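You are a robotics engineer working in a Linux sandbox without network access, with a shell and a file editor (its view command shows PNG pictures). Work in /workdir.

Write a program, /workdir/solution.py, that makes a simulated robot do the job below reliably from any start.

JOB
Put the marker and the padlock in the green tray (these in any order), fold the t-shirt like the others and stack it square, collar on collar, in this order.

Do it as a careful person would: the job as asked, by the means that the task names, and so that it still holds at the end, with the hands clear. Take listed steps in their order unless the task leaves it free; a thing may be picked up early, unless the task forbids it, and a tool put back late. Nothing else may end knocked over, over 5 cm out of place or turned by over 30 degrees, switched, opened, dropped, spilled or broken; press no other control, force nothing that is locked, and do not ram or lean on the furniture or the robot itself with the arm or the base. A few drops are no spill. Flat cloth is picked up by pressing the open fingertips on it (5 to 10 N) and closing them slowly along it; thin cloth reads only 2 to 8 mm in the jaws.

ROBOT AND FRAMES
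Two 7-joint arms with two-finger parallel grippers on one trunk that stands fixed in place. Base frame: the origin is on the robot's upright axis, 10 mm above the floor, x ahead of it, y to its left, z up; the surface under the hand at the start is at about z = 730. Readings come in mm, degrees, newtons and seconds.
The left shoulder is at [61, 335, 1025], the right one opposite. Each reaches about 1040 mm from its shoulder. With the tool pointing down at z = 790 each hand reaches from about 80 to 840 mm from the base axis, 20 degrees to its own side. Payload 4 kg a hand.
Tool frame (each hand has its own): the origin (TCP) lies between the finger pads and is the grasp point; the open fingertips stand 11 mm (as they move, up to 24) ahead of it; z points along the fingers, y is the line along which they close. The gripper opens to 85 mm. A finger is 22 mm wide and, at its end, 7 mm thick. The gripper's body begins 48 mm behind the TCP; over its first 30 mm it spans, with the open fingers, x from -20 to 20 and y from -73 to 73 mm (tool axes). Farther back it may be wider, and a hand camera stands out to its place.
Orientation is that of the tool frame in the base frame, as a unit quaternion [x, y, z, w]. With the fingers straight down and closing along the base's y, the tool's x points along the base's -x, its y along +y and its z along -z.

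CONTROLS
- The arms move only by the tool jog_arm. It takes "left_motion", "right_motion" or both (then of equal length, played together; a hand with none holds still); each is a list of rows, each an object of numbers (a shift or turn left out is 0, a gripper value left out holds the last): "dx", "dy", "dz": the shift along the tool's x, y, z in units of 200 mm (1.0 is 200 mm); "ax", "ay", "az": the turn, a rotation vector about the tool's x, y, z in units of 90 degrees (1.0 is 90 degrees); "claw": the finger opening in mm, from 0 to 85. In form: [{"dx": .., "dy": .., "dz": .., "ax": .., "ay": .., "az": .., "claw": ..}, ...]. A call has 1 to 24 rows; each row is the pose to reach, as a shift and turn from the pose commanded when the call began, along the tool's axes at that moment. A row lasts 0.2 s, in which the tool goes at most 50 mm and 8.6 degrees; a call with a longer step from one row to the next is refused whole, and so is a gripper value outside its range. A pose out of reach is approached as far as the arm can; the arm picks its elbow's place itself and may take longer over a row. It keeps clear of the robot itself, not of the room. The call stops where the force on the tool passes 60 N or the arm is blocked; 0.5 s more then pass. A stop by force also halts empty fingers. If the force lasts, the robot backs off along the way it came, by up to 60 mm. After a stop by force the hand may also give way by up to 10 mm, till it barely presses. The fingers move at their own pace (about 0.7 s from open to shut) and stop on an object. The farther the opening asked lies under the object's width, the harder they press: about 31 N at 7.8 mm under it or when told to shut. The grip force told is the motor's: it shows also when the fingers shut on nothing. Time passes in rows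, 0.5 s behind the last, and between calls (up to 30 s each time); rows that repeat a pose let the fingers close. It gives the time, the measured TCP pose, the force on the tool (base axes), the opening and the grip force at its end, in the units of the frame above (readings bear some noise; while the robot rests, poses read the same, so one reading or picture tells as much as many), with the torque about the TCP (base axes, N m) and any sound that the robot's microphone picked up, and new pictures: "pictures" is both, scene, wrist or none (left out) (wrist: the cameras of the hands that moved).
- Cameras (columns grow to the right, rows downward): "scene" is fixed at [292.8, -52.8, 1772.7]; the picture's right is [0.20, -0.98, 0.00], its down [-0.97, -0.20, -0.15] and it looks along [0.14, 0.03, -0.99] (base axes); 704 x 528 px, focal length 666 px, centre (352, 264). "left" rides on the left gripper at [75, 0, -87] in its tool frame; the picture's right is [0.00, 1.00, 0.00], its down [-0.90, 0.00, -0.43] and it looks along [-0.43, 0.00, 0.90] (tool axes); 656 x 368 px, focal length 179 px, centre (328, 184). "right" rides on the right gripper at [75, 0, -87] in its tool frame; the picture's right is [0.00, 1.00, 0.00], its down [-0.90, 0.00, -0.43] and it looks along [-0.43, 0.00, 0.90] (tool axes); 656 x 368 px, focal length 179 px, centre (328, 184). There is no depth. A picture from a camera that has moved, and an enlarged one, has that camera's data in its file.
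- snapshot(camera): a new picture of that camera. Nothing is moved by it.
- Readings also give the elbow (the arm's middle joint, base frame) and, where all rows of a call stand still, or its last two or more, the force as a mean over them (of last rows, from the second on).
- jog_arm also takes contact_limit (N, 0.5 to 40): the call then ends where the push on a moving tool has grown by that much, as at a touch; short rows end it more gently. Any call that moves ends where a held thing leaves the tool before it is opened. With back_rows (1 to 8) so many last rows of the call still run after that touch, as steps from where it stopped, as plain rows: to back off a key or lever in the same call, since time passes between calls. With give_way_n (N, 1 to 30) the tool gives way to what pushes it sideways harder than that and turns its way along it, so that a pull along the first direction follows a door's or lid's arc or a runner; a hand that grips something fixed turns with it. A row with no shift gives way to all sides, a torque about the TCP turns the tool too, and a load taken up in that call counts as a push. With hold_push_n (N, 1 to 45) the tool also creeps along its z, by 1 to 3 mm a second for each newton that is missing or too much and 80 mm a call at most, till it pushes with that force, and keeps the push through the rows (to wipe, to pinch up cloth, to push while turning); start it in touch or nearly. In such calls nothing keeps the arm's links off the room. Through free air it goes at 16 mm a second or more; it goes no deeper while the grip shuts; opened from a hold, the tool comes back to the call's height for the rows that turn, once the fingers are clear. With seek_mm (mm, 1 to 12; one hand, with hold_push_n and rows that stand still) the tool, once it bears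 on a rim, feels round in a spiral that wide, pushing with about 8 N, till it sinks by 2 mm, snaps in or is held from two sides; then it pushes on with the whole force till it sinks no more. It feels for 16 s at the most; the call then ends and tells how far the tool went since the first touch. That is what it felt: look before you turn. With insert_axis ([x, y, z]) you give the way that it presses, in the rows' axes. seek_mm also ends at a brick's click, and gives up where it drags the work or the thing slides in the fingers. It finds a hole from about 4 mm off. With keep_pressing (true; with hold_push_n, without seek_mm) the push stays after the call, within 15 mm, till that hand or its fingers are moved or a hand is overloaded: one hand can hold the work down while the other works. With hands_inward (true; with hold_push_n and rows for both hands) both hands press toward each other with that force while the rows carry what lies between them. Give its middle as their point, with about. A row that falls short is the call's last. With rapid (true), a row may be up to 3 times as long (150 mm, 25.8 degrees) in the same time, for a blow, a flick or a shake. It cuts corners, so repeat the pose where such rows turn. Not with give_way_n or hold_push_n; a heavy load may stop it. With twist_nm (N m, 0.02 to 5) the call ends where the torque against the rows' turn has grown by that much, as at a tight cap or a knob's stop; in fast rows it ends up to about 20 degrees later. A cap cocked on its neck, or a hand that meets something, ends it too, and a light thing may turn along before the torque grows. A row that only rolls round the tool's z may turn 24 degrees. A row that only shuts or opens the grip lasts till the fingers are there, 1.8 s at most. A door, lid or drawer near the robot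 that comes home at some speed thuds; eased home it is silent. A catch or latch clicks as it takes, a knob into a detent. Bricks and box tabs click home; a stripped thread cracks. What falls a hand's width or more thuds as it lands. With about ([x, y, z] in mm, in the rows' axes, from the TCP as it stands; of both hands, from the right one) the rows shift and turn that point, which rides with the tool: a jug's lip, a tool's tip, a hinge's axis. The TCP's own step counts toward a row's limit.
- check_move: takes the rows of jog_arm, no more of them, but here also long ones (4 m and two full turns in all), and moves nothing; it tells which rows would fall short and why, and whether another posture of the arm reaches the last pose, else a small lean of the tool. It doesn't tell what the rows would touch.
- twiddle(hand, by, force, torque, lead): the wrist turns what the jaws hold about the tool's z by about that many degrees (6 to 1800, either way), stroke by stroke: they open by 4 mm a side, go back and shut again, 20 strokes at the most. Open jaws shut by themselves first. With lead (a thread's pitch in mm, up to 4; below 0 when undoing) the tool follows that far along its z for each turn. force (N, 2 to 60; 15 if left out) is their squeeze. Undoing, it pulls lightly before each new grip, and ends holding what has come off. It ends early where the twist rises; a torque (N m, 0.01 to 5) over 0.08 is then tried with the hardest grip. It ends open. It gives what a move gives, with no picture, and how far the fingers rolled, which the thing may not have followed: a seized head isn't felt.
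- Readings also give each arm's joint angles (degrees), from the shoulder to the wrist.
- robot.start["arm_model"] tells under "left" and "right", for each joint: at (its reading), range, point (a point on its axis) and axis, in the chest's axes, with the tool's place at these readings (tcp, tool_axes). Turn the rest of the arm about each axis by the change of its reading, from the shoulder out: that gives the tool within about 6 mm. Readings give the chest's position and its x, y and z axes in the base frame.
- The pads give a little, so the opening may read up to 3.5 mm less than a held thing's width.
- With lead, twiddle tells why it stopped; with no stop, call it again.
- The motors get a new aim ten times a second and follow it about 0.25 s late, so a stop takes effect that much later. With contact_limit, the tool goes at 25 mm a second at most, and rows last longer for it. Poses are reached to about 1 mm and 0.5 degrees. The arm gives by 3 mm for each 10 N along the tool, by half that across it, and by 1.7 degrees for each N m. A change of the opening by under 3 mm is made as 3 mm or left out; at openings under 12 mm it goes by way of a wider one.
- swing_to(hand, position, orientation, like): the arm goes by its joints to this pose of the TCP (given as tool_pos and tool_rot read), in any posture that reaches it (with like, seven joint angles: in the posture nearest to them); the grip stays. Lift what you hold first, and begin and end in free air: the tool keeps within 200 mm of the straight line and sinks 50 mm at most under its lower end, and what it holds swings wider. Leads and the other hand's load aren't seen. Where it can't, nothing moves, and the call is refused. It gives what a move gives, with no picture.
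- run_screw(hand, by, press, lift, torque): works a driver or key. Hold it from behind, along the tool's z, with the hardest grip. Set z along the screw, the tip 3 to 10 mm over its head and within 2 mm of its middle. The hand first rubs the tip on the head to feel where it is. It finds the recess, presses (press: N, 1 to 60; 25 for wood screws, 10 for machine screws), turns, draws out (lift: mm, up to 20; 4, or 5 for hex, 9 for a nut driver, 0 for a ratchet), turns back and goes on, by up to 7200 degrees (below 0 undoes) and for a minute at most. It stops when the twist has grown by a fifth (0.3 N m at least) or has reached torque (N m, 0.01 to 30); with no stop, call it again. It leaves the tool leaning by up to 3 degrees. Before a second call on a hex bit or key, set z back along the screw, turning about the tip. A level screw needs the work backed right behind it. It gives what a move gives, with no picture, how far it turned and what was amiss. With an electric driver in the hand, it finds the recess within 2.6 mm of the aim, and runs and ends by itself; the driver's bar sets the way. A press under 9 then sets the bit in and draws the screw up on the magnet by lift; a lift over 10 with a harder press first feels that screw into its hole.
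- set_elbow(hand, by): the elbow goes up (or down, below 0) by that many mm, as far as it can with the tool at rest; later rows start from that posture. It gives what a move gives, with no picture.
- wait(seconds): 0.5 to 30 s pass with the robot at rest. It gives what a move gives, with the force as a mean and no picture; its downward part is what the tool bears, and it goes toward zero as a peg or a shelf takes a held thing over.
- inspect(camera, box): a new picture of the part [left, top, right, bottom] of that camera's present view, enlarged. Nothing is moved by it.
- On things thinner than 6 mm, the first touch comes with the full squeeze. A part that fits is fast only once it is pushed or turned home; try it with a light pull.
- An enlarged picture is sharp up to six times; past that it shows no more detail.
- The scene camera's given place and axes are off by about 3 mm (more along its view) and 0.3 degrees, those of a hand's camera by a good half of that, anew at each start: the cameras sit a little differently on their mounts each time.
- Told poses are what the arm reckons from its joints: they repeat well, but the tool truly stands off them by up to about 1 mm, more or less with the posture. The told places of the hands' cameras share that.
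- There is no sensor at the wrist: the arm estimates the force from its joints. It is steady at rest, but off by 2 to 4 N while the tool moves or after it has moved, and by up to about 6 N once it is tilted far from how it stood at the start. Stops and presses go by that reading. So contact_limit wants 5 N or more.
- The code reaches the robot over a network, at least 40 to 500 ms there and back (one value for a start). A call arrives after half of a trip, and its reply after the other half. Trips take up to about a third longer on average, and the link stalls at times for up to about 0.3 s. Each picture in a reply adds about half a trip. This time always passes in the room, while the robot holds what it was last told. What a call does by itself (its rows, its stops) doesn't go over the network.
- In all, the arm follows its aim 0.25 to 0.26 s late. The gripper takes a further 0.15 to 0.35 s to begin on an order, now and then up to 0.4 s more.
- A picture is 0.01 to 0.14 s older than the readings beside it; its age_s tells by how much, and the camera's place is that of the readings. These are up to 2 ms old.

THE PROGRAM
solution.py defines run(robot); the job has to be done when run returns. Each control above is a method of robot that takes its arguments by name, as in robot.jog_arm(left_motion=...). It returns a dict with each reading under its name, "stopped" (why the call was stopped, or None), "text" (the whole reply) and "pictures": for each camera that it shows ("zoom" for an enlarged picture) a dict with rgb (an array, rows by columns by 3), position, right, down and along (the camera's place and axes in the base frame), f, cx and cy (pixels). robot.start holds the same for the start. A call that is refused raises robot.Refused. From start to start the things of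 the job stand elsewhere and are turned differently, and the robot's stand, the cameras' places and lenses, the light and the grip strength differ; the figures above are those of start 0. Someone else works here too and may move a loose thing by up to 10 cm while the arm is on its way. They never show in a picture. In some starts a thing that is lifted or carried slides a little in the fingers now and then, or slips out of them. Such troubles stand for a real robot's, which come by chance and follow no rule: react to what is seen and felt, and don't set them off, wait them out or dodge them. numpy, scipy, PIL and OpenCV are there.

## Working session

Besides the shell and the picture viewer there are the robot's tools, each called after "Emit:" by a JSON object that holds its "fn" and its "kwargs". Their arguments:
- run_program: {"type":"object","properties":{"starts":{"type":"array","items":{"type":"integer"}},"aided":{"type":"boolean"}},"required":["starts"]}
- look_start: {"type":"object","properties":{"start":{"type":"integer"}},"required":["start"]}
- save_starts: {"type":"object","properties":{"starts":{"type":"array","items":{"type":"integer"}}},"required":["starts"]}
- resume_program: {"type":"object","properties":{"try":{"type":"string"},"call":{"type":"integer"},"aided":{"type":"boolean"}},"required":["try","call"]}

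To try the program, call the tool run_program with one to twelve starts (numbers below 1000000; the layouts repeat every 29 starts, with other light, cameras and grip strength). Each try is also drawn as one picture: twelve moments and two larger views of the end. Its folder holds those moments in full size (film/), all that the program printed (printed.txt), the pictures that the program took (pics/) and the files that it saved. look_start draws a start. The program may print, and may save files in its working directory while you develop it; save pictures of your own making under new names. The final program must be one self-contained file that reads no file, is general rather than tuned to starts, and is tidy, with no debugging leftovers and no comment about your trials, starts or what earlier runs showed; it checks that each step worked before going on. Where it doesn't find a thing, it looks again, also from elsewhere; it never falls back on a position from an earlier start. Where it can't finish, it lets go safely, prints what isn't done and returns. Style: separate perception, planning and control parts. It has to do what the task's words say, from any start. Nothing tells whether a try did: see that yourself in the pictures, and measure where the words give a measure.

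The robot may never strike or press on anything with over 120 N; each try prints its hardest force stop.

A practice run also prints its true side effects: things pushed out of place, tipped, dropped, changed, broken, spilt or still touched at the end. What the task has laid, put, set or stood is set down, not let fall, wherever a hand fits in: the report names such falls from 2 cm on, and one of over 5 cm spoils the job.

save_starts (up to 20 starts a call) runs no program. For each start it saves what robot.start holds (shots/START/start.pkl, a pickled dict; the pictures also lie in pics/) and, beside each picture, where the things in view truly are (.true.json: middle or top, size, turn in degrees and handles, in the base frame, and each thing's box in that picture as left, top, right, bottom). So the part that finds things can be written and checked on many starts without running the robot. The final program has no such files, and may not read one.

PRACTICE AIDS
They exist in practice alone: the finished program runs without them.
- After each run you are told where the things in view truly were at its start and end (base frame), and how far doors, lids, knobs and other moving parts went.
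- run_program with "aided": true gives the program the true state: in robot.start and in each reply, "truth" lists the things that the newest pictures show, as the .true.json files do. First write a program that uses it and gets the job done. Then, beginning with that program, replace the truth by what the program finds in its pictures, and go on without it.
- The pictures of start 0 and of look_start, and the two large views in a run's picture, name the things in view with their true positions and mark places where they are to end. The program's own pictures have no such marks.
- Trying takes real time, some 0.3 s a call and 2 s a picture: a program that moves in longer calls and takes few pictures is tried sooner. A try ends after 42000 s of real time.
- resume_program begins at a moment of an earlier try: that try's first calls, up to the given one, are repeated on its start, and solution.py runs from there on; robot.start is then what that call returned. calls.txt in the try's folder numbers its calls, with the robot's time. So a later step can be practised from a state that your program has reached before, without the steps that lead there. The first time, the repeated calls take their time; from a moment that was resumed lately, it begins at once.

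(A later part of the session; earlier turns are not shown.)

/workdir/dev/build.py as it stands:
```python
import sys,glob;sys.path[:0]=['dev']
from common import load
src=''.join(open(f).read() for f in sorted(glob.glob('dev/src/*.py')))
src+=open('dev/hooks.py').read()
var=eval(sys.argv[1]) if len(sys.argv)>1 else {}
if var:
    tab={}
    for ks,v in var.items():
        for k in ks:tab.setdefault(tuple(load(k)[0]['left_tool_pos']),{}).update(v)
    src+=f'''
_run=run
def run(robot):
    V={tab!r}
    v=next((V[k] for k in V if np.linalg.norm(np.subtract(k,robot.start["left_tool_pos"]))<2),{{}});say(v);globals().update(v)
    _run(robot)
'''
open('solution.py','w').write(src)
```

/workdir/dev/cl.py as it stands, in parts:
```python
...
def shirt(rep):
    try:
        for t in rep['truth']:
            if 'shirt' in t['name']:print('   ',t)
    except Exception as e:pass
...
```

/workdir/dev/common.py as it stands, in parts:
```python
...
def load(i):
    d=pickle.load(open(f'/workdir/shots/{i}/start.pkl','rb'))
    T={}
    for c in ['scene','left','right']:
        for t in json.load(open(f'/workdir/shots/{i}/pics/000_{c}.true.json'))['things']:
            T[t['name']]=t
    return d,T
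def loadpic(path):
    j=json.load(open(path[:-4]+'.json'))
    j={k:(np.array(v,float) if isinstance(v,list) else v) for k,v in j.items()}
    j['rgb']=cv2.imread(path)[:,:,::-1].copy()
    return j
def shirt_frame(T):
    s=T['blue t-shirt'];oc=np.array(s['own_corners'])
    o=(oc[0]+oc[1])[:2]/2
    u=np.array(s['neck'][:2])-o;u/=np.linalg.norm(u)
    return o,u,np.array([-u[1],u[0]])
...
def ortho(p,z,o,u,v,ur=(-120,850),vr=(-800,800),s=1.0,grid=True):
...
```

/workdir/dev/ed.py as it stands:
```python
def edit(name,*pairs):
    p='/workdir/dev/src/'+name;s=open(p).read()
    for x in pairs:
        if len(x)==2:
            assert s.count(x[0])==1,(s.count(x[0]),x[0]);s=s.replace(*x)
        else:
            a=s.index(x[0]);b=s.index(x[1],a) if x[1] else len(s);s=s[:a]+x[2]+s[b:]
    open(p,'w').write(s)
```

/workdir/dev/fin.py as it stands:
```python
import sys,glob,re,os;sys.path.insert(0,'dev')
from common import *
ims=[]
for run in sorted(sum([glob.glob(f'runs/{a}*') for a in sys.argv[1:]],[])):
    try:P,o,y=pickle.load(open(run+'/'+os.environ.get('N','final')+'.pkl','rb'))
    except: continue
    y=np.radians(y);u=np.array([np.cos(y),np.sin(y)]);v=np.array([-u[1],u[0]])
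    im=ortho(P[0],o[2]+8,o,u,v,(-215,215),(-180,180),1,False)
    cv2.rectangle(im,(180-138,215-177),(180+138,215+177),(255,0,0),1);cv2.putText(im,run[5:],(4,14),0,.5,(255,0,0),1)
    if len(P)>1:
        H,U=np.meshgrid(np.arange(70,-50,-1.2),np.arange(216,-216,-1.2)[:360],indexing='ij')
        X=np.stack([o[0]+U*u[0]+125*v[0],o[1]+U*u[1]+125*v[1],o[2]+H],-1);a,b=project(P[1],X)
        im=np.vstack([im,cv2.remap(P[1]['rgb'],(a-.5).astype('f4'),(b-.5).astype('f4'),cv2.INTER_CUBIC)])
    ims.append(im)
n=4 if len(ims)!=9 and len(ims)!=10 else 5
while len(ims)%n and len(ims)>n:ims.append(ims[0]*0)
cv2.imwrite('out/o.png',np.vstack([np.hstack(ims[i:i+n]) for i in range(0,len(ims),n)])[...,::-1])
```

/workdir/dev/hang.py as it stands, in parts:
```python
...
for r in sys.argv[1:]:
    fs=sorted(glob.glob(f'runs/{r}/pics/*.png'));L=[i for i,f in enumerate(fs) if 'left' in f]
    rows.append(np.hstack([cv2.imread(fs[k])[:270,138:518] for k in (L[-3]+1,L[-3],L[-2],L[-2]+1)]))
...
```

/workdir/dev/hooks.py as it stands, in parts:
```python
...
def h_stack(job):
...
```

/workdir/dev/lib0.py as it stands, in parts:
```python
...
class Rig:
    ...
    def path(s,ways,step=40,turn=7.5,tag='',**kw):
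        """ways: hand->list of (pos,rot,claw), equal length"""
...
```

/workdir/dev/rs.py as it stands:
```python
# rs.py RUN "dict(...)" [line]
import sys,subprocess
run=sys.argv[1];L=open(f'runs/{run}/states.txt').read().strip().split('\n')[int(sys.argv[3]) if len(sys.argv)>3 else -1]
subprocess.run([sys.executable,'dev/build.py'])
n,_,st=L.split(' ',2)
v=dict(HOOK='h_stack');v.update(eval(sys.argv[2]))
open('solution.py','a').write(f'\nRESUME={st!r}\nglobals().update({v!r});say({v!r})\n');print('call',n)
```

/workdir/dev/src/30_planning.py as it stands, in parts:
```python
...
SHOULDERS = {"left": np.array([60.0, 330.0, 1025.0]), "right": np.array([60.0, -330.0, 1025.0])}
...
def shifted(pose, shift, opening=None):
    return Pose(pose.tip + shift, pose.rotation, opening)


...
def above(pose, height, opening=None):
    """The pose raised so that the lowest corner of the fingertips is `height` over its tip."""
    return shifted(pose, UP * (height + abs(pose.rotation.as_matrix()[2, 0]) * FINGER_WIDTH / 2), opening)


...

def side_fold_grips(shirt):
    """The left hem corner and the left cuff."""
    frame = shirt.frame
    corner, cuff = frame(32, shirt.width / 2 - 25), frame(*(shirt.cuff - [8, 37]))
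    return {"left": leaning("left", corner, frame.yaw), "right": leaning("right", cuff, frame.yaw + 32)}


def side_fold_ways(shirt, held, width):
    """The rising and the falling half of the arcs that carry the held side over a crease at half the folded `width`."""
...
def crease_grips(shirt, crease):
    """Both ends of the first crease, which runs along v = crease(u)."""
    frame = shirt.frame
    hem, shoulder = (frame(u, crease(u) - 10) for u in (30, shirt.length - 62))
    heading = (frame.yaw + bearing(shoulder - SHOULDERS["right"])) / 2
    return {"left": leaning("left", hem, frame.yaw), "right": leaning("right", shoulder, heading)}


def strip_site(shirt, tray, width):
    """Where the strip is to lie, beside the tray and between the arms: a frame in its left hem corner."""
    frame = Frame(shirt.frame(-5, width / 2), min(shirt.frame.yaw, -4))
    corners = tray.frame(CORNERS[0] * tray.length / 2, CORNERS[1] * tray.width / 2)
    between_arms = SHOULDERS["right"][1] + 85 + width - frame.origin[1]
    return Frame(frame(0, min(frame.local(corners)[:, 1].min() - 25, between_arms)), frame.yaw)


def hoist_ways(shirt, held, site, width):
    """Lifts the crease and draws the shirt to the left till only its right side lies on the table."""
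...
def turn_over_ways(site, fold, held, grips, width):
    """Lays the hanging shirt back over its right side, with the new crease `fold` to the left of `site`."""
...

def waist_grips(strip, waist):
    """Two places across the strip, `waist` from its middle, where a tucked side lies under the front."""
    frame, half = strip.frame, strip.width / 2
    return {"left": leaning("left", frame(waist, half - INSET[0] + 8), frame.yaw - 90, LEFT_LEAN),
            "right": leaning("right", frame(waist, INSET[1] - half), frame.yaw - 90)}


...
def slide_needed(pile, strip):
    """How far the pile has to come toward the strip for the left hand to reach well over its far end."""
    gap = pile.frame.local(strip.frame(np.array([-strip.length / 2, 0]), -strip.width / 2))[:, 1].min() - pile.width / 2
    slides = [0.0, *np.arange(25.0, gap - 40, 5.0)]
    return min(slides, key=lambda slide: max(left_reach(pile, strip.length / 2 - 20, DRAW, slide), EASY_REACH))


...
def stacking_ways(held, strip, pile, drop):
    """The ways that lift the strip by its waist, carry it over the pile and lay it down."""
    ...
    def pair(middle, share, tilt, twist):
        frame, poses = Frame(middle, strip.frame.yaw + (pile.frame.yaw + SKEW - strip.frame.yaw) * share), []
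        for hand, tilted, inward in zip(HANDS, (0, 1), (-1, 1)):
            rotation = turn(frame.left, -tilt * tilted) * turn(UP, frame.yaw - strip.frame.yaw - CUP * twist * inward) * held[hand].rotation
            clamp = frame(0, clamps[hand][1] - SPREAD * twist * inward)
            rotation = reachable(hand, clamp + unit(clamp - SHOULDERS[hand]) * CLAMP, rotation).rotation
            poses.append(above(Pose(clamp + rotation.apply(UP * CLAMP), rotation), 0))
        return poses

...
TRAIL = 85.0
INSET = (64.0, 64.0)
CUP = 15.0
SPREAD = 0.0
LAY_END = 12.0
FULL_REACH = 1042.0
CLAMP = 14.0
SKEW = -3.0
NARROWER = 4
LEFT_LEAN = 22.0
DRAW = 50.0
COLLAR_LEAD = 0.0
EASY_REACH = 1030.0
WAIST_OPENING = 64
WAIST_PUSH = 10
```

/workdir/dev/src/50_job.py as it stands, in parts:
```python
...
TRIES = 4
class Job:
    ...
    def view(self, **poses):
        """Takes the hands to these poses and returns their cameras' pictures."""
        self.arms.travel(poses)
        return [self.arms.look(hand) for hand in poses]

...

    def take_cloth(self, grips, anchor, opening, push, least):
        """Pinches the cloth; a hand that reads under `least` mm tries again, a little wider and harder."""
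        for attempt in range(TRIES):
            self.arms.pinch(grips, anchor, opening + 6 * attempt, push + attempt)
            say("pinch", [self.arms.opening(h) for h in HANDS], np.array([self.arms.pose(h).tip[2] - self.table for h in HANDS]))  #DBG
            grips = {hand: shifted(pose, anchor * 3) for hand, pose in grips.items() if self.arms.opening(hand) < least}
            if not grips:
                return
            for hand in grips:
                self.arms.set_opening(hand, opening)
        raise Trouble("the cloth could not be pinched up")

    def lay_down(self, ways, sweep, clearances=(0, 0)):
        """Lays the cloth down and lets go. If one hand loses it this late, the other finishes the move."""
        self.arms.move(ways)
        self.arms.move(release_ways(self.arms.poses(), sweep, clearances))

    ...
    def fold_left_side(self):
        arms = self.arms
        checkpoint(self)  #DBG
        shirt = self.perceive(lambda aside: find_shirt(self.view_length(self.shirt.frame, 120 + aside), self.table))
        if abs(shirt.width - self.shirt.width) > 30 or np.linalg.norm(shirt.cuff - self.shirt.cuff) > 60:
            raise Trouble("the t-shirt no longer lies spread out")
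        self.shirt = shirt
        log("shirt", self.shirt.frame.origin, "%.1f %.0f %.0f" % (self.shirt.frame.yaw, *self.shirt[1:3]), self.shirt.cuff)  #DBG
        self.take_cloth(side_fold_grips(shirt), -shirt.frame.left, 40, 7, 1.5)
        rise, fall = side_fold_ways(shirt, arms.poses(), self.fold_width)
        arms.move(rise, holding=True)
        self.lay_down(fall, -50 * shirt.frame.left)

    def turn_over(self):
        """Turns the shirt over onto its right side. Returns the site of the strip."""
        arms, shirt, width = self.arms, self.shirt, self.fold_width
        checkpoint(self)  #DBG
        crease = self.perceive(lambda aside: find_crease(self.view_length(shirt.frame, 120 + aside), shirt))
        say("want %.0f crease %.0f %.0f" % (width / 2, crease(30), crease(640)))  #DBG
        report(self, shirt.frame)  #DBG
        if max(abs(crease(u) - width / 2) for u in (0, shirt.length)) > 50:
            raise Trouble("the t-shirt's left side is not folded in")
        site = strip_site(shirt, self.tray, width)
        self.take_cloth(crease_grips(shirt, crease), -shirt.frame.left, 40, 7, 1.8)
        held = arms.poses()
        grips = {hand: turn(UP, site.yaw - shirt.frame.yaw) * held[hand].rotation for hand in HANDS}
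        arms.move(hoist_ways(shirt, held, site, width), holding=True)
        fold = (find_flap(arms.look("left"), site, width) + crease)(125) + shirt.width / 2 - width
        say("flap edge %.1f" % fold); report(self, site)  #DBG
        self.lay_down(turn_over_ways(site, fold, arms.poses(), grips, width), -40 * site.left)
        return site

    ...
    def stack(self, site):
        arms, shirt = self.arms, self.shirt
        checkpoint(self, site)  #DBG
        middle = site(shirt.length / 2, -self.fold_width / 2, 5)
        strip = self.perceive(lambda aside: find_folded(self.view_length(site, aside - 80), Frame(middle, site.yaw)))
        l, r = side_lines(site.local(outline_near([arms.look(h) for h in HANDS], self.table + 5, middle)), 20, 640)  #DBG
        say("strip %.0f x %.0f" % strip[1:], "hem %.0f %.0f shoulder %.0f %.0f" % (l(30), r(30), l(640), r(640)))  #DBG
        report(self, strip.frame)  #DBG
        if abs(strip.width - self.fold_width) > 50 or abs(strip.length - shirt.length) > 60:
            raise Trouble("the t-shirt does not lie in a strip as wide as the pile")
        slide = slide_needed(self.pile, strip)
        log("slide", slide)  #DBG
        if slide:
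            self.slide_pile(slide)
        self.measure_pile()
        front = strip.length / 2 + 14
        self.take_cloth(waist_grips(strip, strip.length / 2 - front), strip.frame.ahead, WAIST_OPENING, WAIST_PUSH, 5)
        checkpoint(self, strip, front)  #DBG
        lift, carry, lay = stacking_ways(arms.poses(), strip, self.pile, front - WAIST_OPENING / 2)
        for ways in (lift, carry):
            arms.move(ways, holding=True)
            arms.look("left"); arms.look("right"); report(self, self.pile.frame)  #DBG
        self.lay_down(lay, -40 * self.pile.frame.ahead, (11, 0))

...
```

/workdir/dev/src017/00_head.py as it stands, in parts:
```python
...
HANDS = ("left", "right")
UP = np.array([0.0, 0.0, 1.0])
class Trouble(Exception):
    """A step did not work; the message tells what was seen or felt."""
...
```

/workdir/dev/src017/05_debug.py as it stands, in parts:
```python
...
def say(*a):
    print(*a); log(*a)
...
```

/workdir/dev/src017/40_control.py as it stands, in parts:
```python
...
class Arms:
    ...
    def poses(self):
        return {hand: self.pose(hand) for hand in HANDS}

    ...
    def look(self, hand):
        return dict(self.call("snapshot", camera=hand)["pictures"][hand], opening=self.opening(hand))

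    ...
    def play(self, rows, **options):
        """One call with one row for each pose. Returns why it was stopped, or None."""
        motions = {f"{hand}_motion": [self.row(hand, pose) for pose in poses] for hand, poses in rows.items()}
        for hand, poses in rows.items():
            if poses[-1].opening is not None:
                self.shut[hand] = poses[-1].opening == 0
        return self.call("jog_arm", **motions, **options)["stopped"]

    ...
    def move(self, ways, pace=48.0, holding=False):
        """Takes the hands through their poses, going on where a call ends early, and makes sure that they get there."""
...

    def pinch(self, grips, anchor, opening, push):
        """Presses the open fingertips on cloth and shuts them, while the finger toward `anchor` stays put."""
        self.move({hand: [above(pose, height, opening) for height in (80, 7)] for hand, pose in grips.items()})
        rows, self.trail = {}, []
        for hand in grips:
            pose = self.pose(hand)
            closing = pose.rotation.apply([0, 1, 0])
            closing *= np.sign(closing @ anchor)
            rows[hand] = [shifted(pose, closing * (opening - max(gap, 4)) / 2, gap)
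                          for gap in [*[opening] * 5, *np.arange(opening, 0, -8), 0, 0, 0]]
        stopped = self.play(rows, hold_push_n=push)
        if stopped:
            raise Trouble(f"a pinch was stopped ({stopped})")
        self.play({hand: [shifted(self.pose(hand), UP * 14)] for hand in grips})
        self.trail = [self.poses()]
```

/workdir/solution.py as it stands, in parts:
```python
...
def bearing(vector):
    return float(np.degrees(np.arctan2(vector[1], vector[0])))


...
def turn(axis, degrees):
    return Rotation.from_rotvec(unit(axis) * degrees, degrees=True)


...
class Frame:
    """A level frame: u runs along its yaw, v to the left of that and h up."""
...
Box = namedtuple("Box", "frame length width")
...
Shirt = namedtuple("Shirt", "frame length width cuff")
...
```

View /workdir/out/m.png

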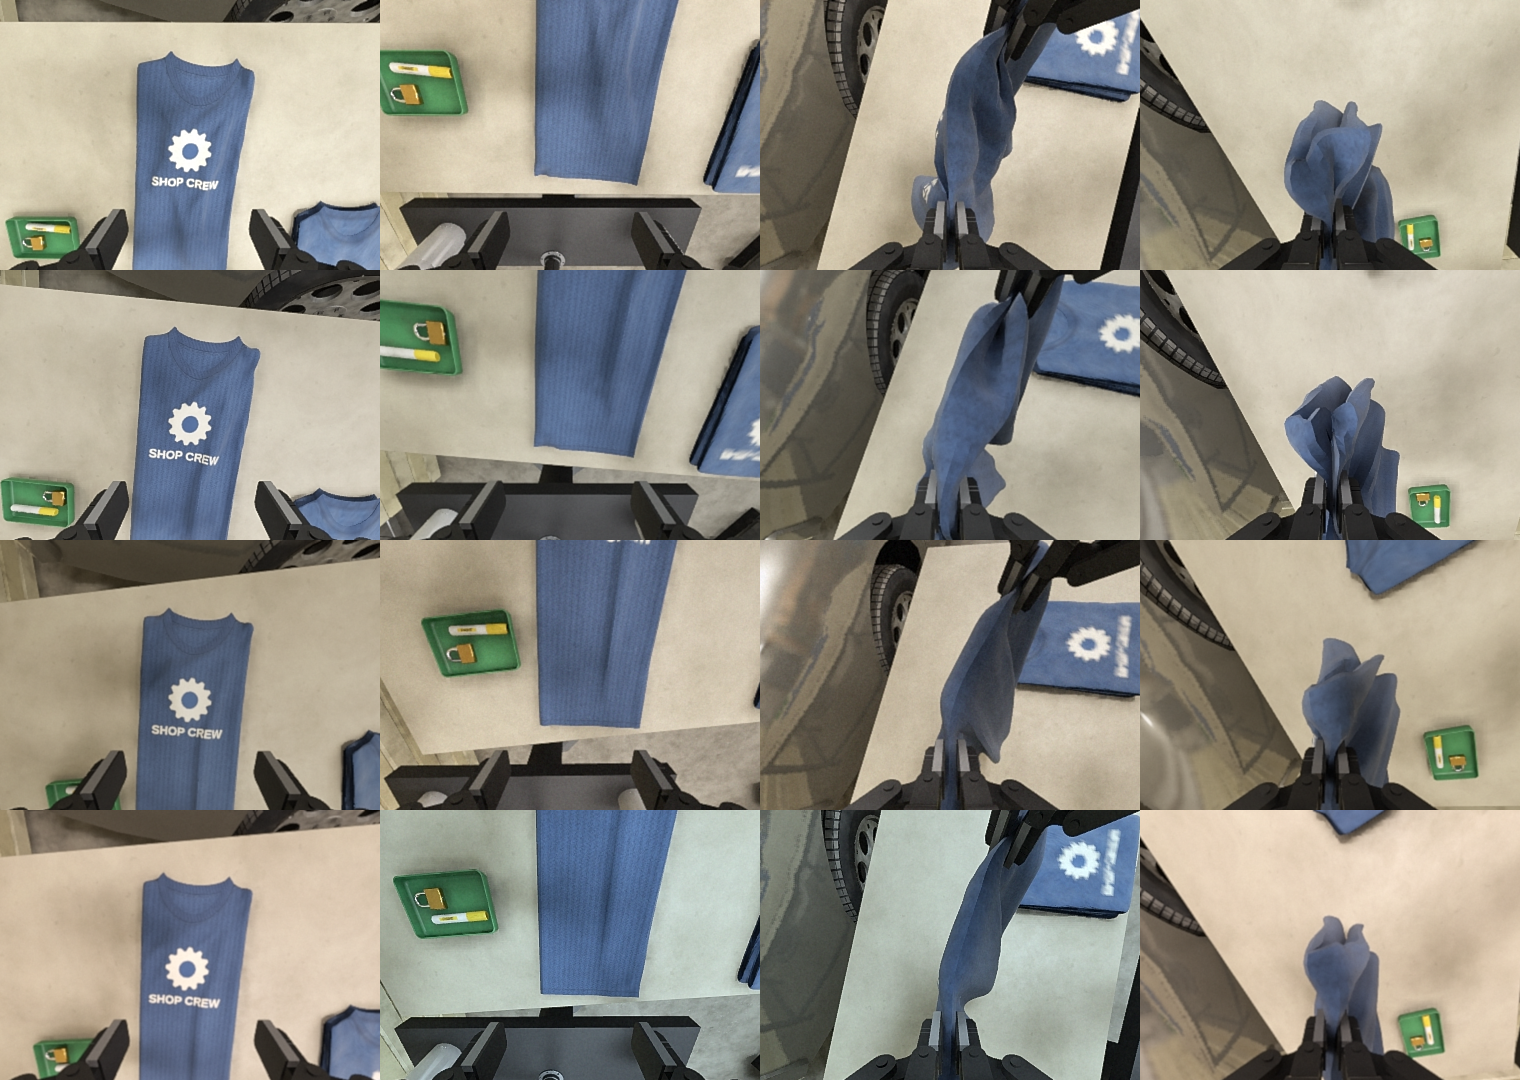

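```bash
cd /workdir; cp -r dev/src dev/src021; python - <<'E'
import sys;sys.path.insert(0,'dev')
from ed import edit
edit('40_control.py',('    def pinch(',None,'''    def stroke(self, hands, anchor, gaps, push):
        """Takes the fingers through these openings while their tips press on cloth; the one toward `anchor` stays put."""
        rows = {}
        for hand in hands:
            pose = self.pose(hand)
            closing = pose.rotation.apply([0, 1, 0])
            closing *= np.sign(closing @ anchor)
            rows[hand] = [shifted(pose, closing * (max(gaps[0], 4) - max(gap, 4)) / 2, gap)
                          for gap in np.pad(gaps, (7, 3), "edge")]
        stopped = self.play(rows, hold_push_n=push)
        if stopped and "left the tool" not in stopped:
            raise Trouble(f"a pinch was stopped ({stopped})")
        self.play({hand: [shifted(self.pose(hand), UP * 14)] for hand in hands})

    def pinch(self, grips, anchor, opening, push):
        """Gathers cloth between the fingertips and lifts it a little."""
        self.move({hand: [above(pose, height, opening) for height in (80, 7)] for hand, pose in grips.items()})
        self.trail = []
        self.stroke(grips, anchor, np.linspace(opening, 0, min(int(opening / 6), 14)), push)
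        self.trail = [self.poses()]

    def unpinch(self, hands, anchor, opening, push):
        """Spreads the gathered cloth out again."""
        self.stroke(hands, anchor, np.linspace(0, opening, 9), push)


'''))
edit('50_job.py',('    def take_cloth','    def lay_down','''    def take_cloth(self, plan, anchor, opening, push, least):
        """Pinches the cloth at `plan(attempt)`; a hand that reads under `least` mm spreads it out and tries again."""
        arms, hands = self.arms, HANDS
        for attempt in range(TRIES):
            arms.pinch({hand: plan(attempt)[hand] for hand in hands}, anchor, opening, push)
            say("pinch", [self.arms.opening(h) for h in HANDS], np.array([self.arms.pose(h).tip[2] - self.table for h in HANDS]))  #DBG
            hands = [hand for hand in hands if arms.opening(hand) < least * (1 - attempt / 10)]
            if FORCE_RETRY and least > 3 and not attempt: hands = HANDS  #DBG
            if not hands:
                return
            arms.unpinch(hands, anchor, opening, push)
        raise Trouble("the cloth could not be pinched up")

'''),
('self.take_cloth(side_fold_grips(shirt),','self.take_cloth(lambda attempt: side_fold_grips(shirt, 5 * attempt),'),
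('self.take_cloth(crease_grips(shirt, crease),','self.take_cloth(lambda attempt: crease_grips(shirt, crease - 5 * attempt),'),
('''        self.take_cloth(waist_grips(strip, strip.length / 2 - front), strip.frame.ahead, WAIST_OPENING, WAIST_PUSH, 5)''',
'''        h_trial(self, strip)  #DBG
        self.take_cloth(lambda attempt: waist_grips(strip, strip.length / 2 - front, 7 * attempt), ANCHOR * strip.frame.ahead, WAIST_OPENING, WAIST_PUSH, 5.8)'''))
edit('30_planning.py',
('def side_fold_grips(shirt):\n    """The left hem corner and the left cuff."""','def side_fold_grips(shirt, inward):\n    """The left hem corner and the left cuff."""'),
('frame(32, shirt.width / 2 - 25), frame(*(shirt.cuff - [8, 37]))','frame(32, shirt.width / 2 - 25 - inward), frame(*(shirt.cuff - [8, 37 + inward]))'),
('def waist_grips(strip, waist):','def waist_grips(strip, waist, outward):'),('frame, half = strip.frame, strip.width / 2\n','frame, half = strip.frame, strip.width / 2 + outward\n'),
('SKEW = -3.0','SKEW = -2.5\nANCHOR = 0'),('COLLAR_LEAD = 0.0','COLLAR_LEAD = 2.0'))
open('dev/hooks.py','a').write('''
FORCE_RETRY = False
TRIAL = []
def h_trial(job, strip):
    for u, (anchor, opening, push) in zip((-125, -225), TRIAL):
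        job.arms.pinch(waist_grips(strip, u, 0), anchor * strip.frame.ahead, opening, push)
        say("trial", u, anchor, opening, push, [job.arms.opening(h) for h in HANDS])
        job.arms.unpinch(HANDS, anchor * strip.frame.ahead, opening, push)
        job.arms.move({h: [shifted(job.arms.pose(h), UP * 70)] for h in HANDS})
    if TRIAL: job.arms.look("left")
''')
E
cat >> dev/hooks.py <<'E'
def h_restack(job):
    job.pile_shift = 0.0; job.measure_pile = lambda: None
    globals()["slide_needed"] = lambda *a: 0
    strip, front = job.extra; h_trial(job, strip)
    job.take_cloth(lambda attempt: waist_grips(strip, strip.length / 2 - front, 7 * attempt), ANCHOR * strip.frame.ahead, WAIST_OPENING, WAIST_PUSH, 5.8)
    h_stack(job)
E
python dev/rs.py 021_start17 "dict(HOOK='h_restack',FORCE_RETRY=True,TRIAL=[(0,80,10)])"; sed -n 77,80p runs/021_start17/calls.txt
```

```text
call 85
77 157.7 s jog_arm
78 157.9 s snapshot
79 162.4 s jog_arm
80 167.0 s jog_arm
```

Emit:
{"fn": "resume_program", "kwargs": {"try": "021_start17", "call": 78, "aided": true}}

```text
start 17: the program ran to its end; ended at 293 s after 46 calls; force stops 0; side effects: none; picture: runs/022_start17/film.png
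truly, at the start (base frame, mm): marker middle [328.0, 239.0, 758.0], turned 13.0 degrees; finds top [493.0, 263.0, 753.0], turned -91.0 degrees; padlock middle [359.0, 375.0, 757.0], turned -24.0 degrees; blue t-shirt middle [625.0, -128.0, 751.0], its own corners (two of the hem, then the upper outer ends) [[255.0, -374.0, 751.0], [260.0, 124.0, 751.0], [810.0, 232.0, 750.0], [803.0, -492.0, 750.0]], the middle of its top edge [938.0, -131.0, 750.0], 100% lying open; green tray middle [493.0, 263.0, 764.0], turned -91.0 degrees
truly, at the end (base frame, mm): marker middle [518.0, 247.0, 762.0], turned -95.0 degrees; finds top [490.0, 263.0, 753.0], turned -90.0 degrees; padlock middle [472.0, 304.0, 761.0], turned 0.0 degrees; blue t-shirt middle [394.0, -558.0, 805.0], its own corners (two of the hem, then the upper outer ends) [[570.0, -499.0, 790.0], [525.0, -588.0, 809.0], [471.0, -573.0, 798.0], [482.0, -581.0, 794.0]], the middle of its top edge [567.0, -579.0, 797.0], 26% lying open; folded blue t-shirt middle [413.0, -572.0, 778.0], turned -90.0 degrees; folded blue t-shirt middle [430.0, -567.0, 758.0], turned -92.0 degrees; green tray middle [490.0, 263.0, 764.0], turned -90.0 degrees
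{'HOOK': 'h_restack', 'FORCE_RETRY': True, 'TRIAL': [(0, 80, 10)]}
trial -125 0 80 10 [8.0, 4.0]
pinch [8.8, 5.2] [14. 11.]
pinch [8.8, 5.2] [12.  9.]
pinch [8.8, 4.8] [13.  9.]
lift [186 522  37] [170 406  35] [223 457 175] [200 412 138] neck [221 424  66]
carry [243  21  46] [191   0  36] [285   0 161] [243 -40 157] neck [315  26  80]
lay [157  70   3] [112 -18  22] [58 -4 12] [ 70 -12   9] neck [155 -10   9]
rel [158  70   3] [113 -18  22] [59 -4 11] [ 70 -12   7] neck [155  -9  10]
stacked [-4.  1.  8.] 2.0 353 282
over [ 13. 112.] [ 5. 32.] ends 12 -0
```

```bash
cd /workdir; python dev/fin.py 022; cat > dev/t6.py <<'E'
import sys,glob;sys.path[:0]=['dev','.']
from common import loadpic,ortho
from solution import *
ims=[]
for r in sys.argv[1:]:
    st=eval([l for l in open(f'runs/{r}/states.txt') if ' stack ' in l][-1].split(' ',2)[2]);f=st['extra'][0].frame
    fs=sorted(glob.glob(f'runs/{r}/pics/*.png'));L=[i for i,x in enumerate(fs) if 'left' in x]
    parts=[]
    for ks,ur in (((L[-3]+1,L[-4]+1),(-20,370)),((L[-3],L[-4]),(-370,-20))):
        a=np.mean([ortho(loadpic(fs[k]),f.origin[2],f.origin,f.ahead,f.left,ur,(-160,160),1.5,False)[...,2] for k in ks],0)
        a=cv2.GaussianBlur(a,(0,0),1.5);m=np.median(a[:,40:-40]);parts.append(np.clip(128+(a/m-1)*450,0,255))
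    im=np.vstack(parts).astype('u1');cv2.putText(im,r,(4,14),0,.5,0,1);ims.append(im)
a=np.hstack(ims);b=cv2.imread('out/o.png')[:a.shape[0]]
cv2.imwrite('out/m.png',np.hstack([np.dstack([a]*3),b]) if b.shape[1]<400 else a)
E
python dev/t6.py 021_start17 021_start24 021_start2 021_start19 021_start11 021_start28
```

```text
{'HOOK': 'h_restack', 'FORCE_RETRY': True, 'TRIAL': [(0, 80, 10)]}
```

View /workdir/out/m.png

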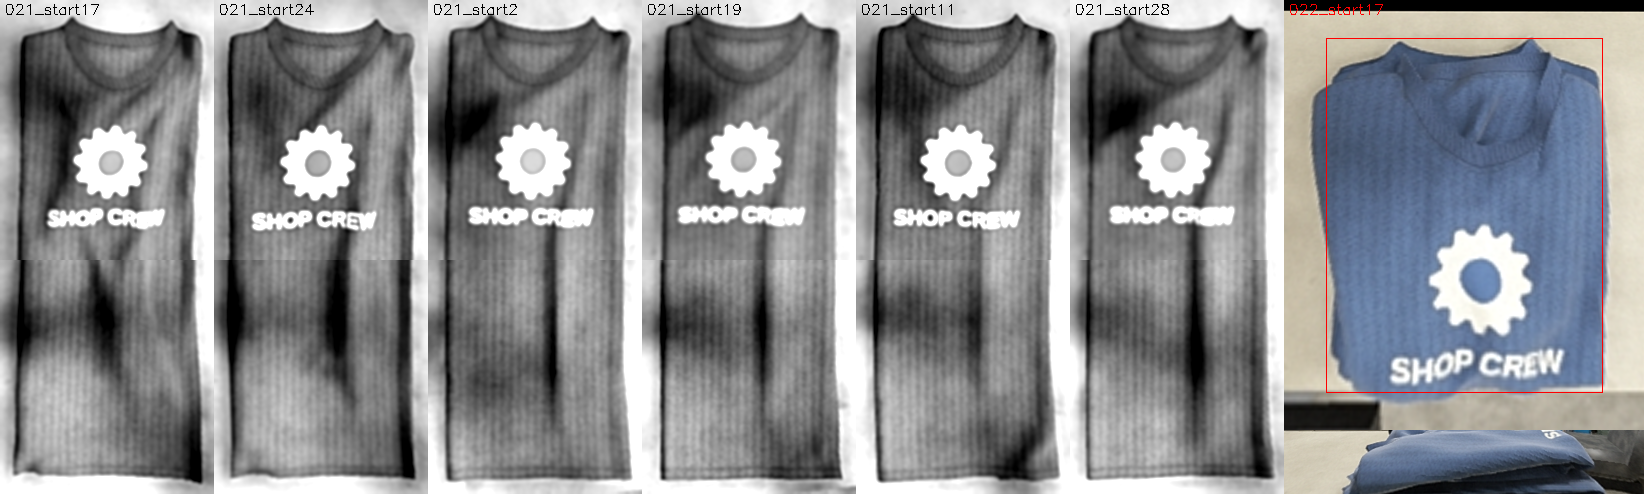

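```bash
cd /workdir; for r in runs/01[0-4]_*; do echo "$(basename $r) $(grep -h '^INSET\|^WAIST_' $r/solution.py | tr -d ' A-Z_=' | tr '\n' ' ') $(head -1 $r/log.txt | grep '^{' | tr -d "' " | cut -c1-70) $(grep '^pinch' $r/log.txt | sed 's/pinch \(\[[^]]*\]\).*/\1/' | tail -n +2| tr -d ' ' | tr '\n' ' ') $(grep '^stacked' $r/log.txt | tr -s ' '| cut -c9-50| tail -1) $(grep TRUE $r/log.txt | tail -1 | sed 's/.*neck/n/; s/{.*//' | tr -s ' ')"; done | sed 's/_start/_/'
```

```text
010_0     
010_1     
010_10     
010_16     
010_2     
010_21     
010_3     
010_5     
011_1     
011_2     
012_0 45.0 60 15     
012_14 45.0 60 15     
012_2 45.0 60 15     
012_20 45.0 60 15     
012_21 45.0 60 15     
012_3 45.0 60 15     
012_7 45.0 60 15     
012_9 45.0 60 15     
013_1 45.0 60 15  {WAIST_OPENING:64,WAIST_PUSH:10} [3.2,3.2] [6.7,6.7]  [-0. 1. 8.] 0.2 365 307 n [161. 5. 7.] top 42.5 
013_10 45.0 60 15  {WAIST_OPENING:76,WAIST_PUSH:10}   
013_12 45.0 60 15  {WAIST_OPENING:76,WAIST_PUSH:10}   n [676. 3. 0.] top 26.5 
013_18 45.0 60 15  {WAIST_OPENING:60,WAIST_PUSH:18}   n [679. 2. 1.] top 27.5 
013_2 45.0 60 15  {WAIST_OPENING:60,WAIST_PUSH:18} [2.6,3.2]   n [321. -16. -2.] top 27.5 
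013_20 45.0 60 15  {WAIST_OPENING:76,WAIST_PUSH:10} [3.5,3.1]   n [677. -0. 2.] top 30.5 
013_21 45.0 60 15  {WAIST_OPENING:60,WAIST_PUSH:18} [3.6,3.6] [8.6,6.8]   n [328. -1. -4.] top 21.5 
013_24 45.0 60 15  {WAIST_OPENING:64,WAIST_PUSH:10} [3.2,6.4]   n [315. -29. -2.] top 26.5 
013_25 45.0 60 15  {WAIST_OPENING:64,WAIST_PUSH:10} [3.6,2.8] [8.0,10.4]  [ 9. -2. 8.] -1.2 363 320 n [170. -21. 8.] top 36.5 
013_3 45.0 60 15  {WAIST_OPENING:76,WAIST_PUSH:10} [3.6,3.1] [12.4,14.1]   n [327. 7. -0.] top 19.5 
013_7 45.0 60 15  {WAIST_OPENING:60,WAIST_PUSH:18} [1.2,3.9]   n [322. -1. -2.] top 31.5 
013_9 45.0 60 15  {WAIST_OPENING:64,WAIST_PUSH:10} [2.9,3.6] [7.5,7.5]  [-31. 7. 8.] 3.9 372 307 n [145. 16. 8.] top 47.5 
014_1 (60.0,60.0) 64 10  {INSET:(75,75),TWIST:35,SIDE_SWEEP:(25,50)} [3.5,2.9] [7.5,6.4]  [-0. -0. 8.] -0.6 355 268 n [156. -14. -1.] top 52.5 
014_10 (60.0,60.0) 64 10  {INSET:(45,45),TWIST:35} [3.6,3.1]   n [ 686. -163. 2.] top 31.5 
014_12 (60.0,60.0) 64 10  {INSET:(60,60),TWIST:35,SIDE_SWEEP:(25,50)}   
014_18 (60.0,60.0) 64 10  {INSET:(78,78),SIDE_SWEEP:(25,50)} [3.6,2.4] [7.2,6.4]  [ 4. -1. 8.] 0.9 355 267 n [164. 11. 4.] top 47.5 
014_2 (60.0,60.0) 64 10  {INSET:(60,60),SIDE_SWEEP:(25,50)} [3.8,4.5]   n [325. 2. -2.] top 19.5 
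014_20 (60.0,60.0) 64 10  {INSET:(60,80)} [3.5,3.5] [8.6,6.2]  [4. 3. 8.] 1.2 363 273 n [164. 21. 0.] top 38.5 
014_21 (60.0,60.0) 64 10  {INSET:(60,60)} [3.6,3.6] [7.9,6.5]  [1. 1. 8.] 1.4 358 275 n [166. 8. -3.] top 37.5 
014_24 (60.0,60.0) 64 10  {INSET:(75,75),TWIST:35} [2.6,3.2] [8.0,6.1]  [3. 2. 8.] 0.0 363 272 n [178. 17. 12.] top 51.5 
014_25 (60.0,60.0) 64 10  {INSET:(45,45),TWIST:35,SIDE_SWEEP:(25,50)} [4.0,2.8] [9.6,9.2]  [5. 2. 8.] 1.4 358 278 n [167. 14. -8.] top 33.5 
014_3 (60.0,60.0) 64 10  {INSET:(60,80),SIDE_SWEEP:(25,50)} [3.1,4.0] [9.2,8.8]   n [261. 349. 42.] top 391.5 
014_7 (60.0,60.0) 64 10  {INSET:(78,78)} [3.2,3.2]   n [ 690. -172. 2.] top 30.5 
014_9 (60.0,60.0) 64 10  {INSET:(60,60),TWIST:35} [3.6,3.6] [6.8,7.2]  [5. 3. 8.] 1.3 362 276 n [166. -0. 2.] top 47.5 head: cannot open 'runs/010_start0/log.txt' for reading: No such file or directory
grep: runs/010_start0/log.txt: No such file or directory
grep: runs/010_start0/log.txt: No such file or directory
grep: runs/010_start0/log.txt: No such file or directory
head: cannot open 'runs/010_start1/log.txt' for reading: No such file or directory
grep: runs/010_start1/log.txt: No such file or directory
grep: runs/010_start1/log.txt: No such file or directory
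grep: runs/010_start1/log.txt: No such file or directory
head: cannot open 'runs/010_start10/log.txt' for reading: No such file or directory
grep: runs/010_start10/log.txt: No such file or directory
grep: runs/010_start10/log.txt: No such file or directory
grep: runs/010_start10/log.txt: No such file or directory
head: cannot open 'runs/010_start16/log.txt' for reading: No such file or directory
grep: runs/010_start16/log.txt: No such file or directory
grep: runs/010_start16/log.txt: No such file or directory
grep: runs/010_start16/log.txt: No such file or directory
head: cannot open 'runs/010_start2/log.txt' for reading: No such file or directory
grep: runs/010_start2/log.txt: No such file or directory
grep: runs/010_start2/log.txt: No such file or directory
grep: runs/010_start2/log.txt: No such file or directory
head: cannot open 'runs/010_start21/log.txt' for reading: No such file or directory
grep: runs/010_start21/log.txt: No such file or directory
grep: runs/010_start21/log.txt: No such file or directory
grep: runs/010_start21/log.txt: No such file or directory
head: cannot open 'runs/010_start3/log.txt' for reading: No such file or directory
grep: runs/010_start3/log.txt: No such file or directory
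grep: runs/010_start3/log.txt: No such file or directory
grep: runs/010_start3/log.txt: No such file or directory
head: cannot open 'runs/010_start5/log.txt' for reading: No such file or directory
grep: runs/010_start5/log.txt: No such file or directory
grep: runs/010_start5/log.txt: No such file or directory
grep: runs/010_start5/log.txt: No such file or directory
```

Emit:
{"fn": "save_starts", "kwargs": {"starts": [53,46,31,41,36,39,82,75,60,70,65,68]}}

```text
shots/53: start.pkl, pics/000_scene.true.json, pics/000_right.true.json, pics/000_left.true.json
shots/46: start.pkl, pics/000_scene.true.json, pics/000_right.true.json, pics/000_left.true.json
shots/31: start.pkl, pics/000_scene.true.json, pics/000_right.true.json, pics/000_left.true.json
shots/41: start.pkl, pics/000_scene.true.json, pics/000_right.true.json, pics/000_left.true.json
shots/36: start.pkl, pics/000_scene.true.json, pics/000_right.true.json, pics/000_left.true.json
shots/39: start.pkl, pics/000_scene.true.json, pics/000_right.true.json, pics/000_left.true.json
shots/82: start.pkl, pics/000_scene.true.json, pics/000_right.true.json, pics/000_left.true.json
shots/75: start.pkl, pics/000_scene.true.json, pics/000_right.true.json, pics/000_left.true.json
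shots/60: start.pkl, pics/000_scene.true.json, pics/000_right.true.json, pics/000_left.true.json
shots/70: start.pkl, pics/000_scene.true.json, pics/000_right.true.json, pics/000_left.true.json
shots/65: start.pkl, pics/000_scene.true.json, pics/000_right.true.json, pics/000_left.true.json
shots/68: start.pkl, pics/000_scene.true.json, pics/000_right.true.json, pics/000_left.true.json
```

```bash
cd /workdir; python - <<'E'
import sys;sys.path.insert(0,'dev')
from ed import edit
from common import load
for k in (24,53,82): d=load(k)[0];print(d['left_tool_pos'],d['pictures']['scene']['position'])
edit('50_job.py',('WAIST_PUSH, 5.8)','WAIST_PUSH, 3)'),('self.lay_down(lay, -40 * self.pile.frame.ahead','self.lay_down(lay, -(WAIST_OPENING / 2 + 8) * self.pile.frame.ahead'),
 ('least * (1 - attempt / 10)','least'),('            if FORCE_RETRY and least > 3 and not attempt: hands = HANDS  #DBG\n',''))
edit('30_planning.py',('EASY_REACH = 1030.0','EASY_REACH = 930.0'),('DRAW = 50.0','DRAW = 40.0'),('INSET = (64.0, 64.0)','INSET = (62.0, 64.0)'))
s=open('dev/build.py').read().replace("load(k)[0]['left_tool_pos']","load(k)[0]['pictures']['scene']['position']").replace('robot.start["left_tool_pos"]))<2','robot.start["pictures"]["scene"]["position"]))<.3').replace("tuple(load(k)[0]['pictures']['scene']['position'])","tuple(map(float,load(k)[0]['pictures']['scene']['position']))")
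open('dev/build.py','w').write(s)
E
python dev/build.py "{(82,75,60,70,65,68):dict(WAIST_OPENING=80,INSET=(54,56))}"; tail -5 solution.py | cut -c1-300
cat > dev/dry.py <<'E'
import sys;sys.path[:0]=['dev','.']
from common import load,shirt_frame
from solution import *
L=[]
for s in range(29):
    d,T=load(s);o,u,v=shirt_frame(T);z=T['green tray']['foot_top_z'][0];F=Frame([*o,z],bearing(u))
    sh=Shirt(F,703,498,np.array([531,379.]));tray=Box(Frame(F(232,390),F.yaw-90),180,120);pile=Box(Frame(F(168,-440,43),F.yaw+1),353,276);W=272
    g=side_fold_grips(sh,0);w1=side_fold_ways(sh,g,W)[0]
    cr=np.polynomial.Polynomial([141,0]);g2=crease_grips(sh,cr-5);site=strip_site(sh,tray,W)
    w2=hoist_ways(sh,g2,site,W);w3=turn_over_ways(site,40,{h:w2[h][-1] for h in HANDS},{h:g2[h].rotation for h in HANDS},W)
    strip=Box(Frame(site(351,-140),site.yaw),693,W-6);sl=slide_needed(pile,strip);pile=pile._replace(frame=Frame(pile.frame(0,sl),pile.frame.yaw))
    g3=waist_grips(strip,-14,0);a,b,c=stacking_ways(g3,strip,pile,329)
    def rv(h,k): return (turn(UP,site.yaw-pile.frame.yaw)*c[h][k].rotation*g3[h].rotation.inv()).as_rotvec(degrees=True).astype(int)
    L.append((o[1],f"{s:2d} sl {sl:3.0f} reach {np.linalg.norm(b['left'][-1].tip-SHOULDERS['left']):.0f} {rv('left',0)} {rv('left',4)} {rv('right',0)}"))
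for _,l in sorted(L)[::2]:print(l)
E
python dev/dry.py
```

```text
[507.3, 403.8, 989.5] [ 486.4  142.8 1752.5]
[479.0, 404.4, 999.9] [ 419.7 -321.  2036.5]
[465.4, 280.7, 1059.5] [ 188.7  129.  1731. ]
_run=run
def run(robot):
    V={(188.7, 129.0, 1731.0): {'WAIST_OPENING': 80, 'INSET': (54, 56)}, (469.5, 72.3, 1740.2): {'WAIST_OPENING': 80, 'INSET': (54, 56)}, (117.7, 218.3, 1752.0): {'WAIST_OPENING': 80, 'INSET': (54, 56)}, (428.5, -157.9, 1736.2): {'WAIST_OPENING': 80, 'INSET': (54, 56)}, (332.2, 157.7, 1750.9): {'WAI
    v=next((V[k] for k in V if np.linalg.norm(np.subtract(k,robot.start["pictures"]["scene"]["position"]))<.3),{});say(v);globals().update(v)
    _run(robot)
 2 sl 230 reach 1024 [-49 -22  19] [-36 -14  17] [ -1 -27 -17]
 0 sl 250 reach 984 [-38 -21  19] [-27 -14  17] [  0 -20 -17]
25 sl 260 reach 1000 [-37 -24  24] [-25 -15  20] [  0 -20 -17]
22 sl 250 reach 947 [-31 -19  19] [-21 -12  16] [  0 -20 -17]
11 sl 215 reach 948 [-32 -17  18] [-22 -11  16] [  0 -20 -17]
12 sl 175 reach 974 [-37 -19  19] [-26 -12  16] [  0 -20 -17]
18 sl 210 reach 959 [-33 -21  20] [-22 -13  17] [  0 -20 -17]
 9 sl 160 reach 925 [-29 -14  17] [-19  -8  15] [  0 -20 -17]
 6 sl 140 reach 976 [-38 -19  18] [-27 -12  16] [  0 -22 -17]
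28 sl 180 reach 959 [-34 -21  19] [-23 -13  17] [  0 -20 -17]
21 sl 120 reach 923 [-29 -14  17] [-19  -8  15] [  0 -20 -17]
14 sl 100 reach 925 [-30 -14  17] [-20  -8  15] [  0 -20 -17]
27 sl 105 reach 923 [-29 -15  18] [-19  -9  15] [  0 -20 -17]
20 sl  85 reach 923 [-28 -14  17] [-18  -8  15] [  0 -20 -17]
10 sl  75 reach 968 [-35 -19  19] [-25 -12  16] [  0 -20 -17]
```

```bash
cd /workdir; python - <<'E'
import sys;sys.path.insert(0,'dev')
from ed import edit
edit('30_planning.py',('rotation = turn(frame.left, -tilt * tilted) * turn(UP','rotation = turn(frame.left, -tilt * tilted) * turn(frame.ahead, ROLL * twist * tilted) * turn(UP'),('SPREAD = 0.0','SPREAD = 0.0\nROLL = 0.0'))
E
python dev/build.py "{(82,75,60,70,65,68):dict(WAIST_OPENING=80,INSET=(54,54),ROLL=20)}"; python dev/dry.py | head -2
```

```text
 2 sl 230 reach 1024 [-49 -22  19] [-36 -14  17] [ -1 -27 -17]
 0 sl 250 reach 984 [-38 -21  19] [-27 -14  17] [  0 -20 -17]
```

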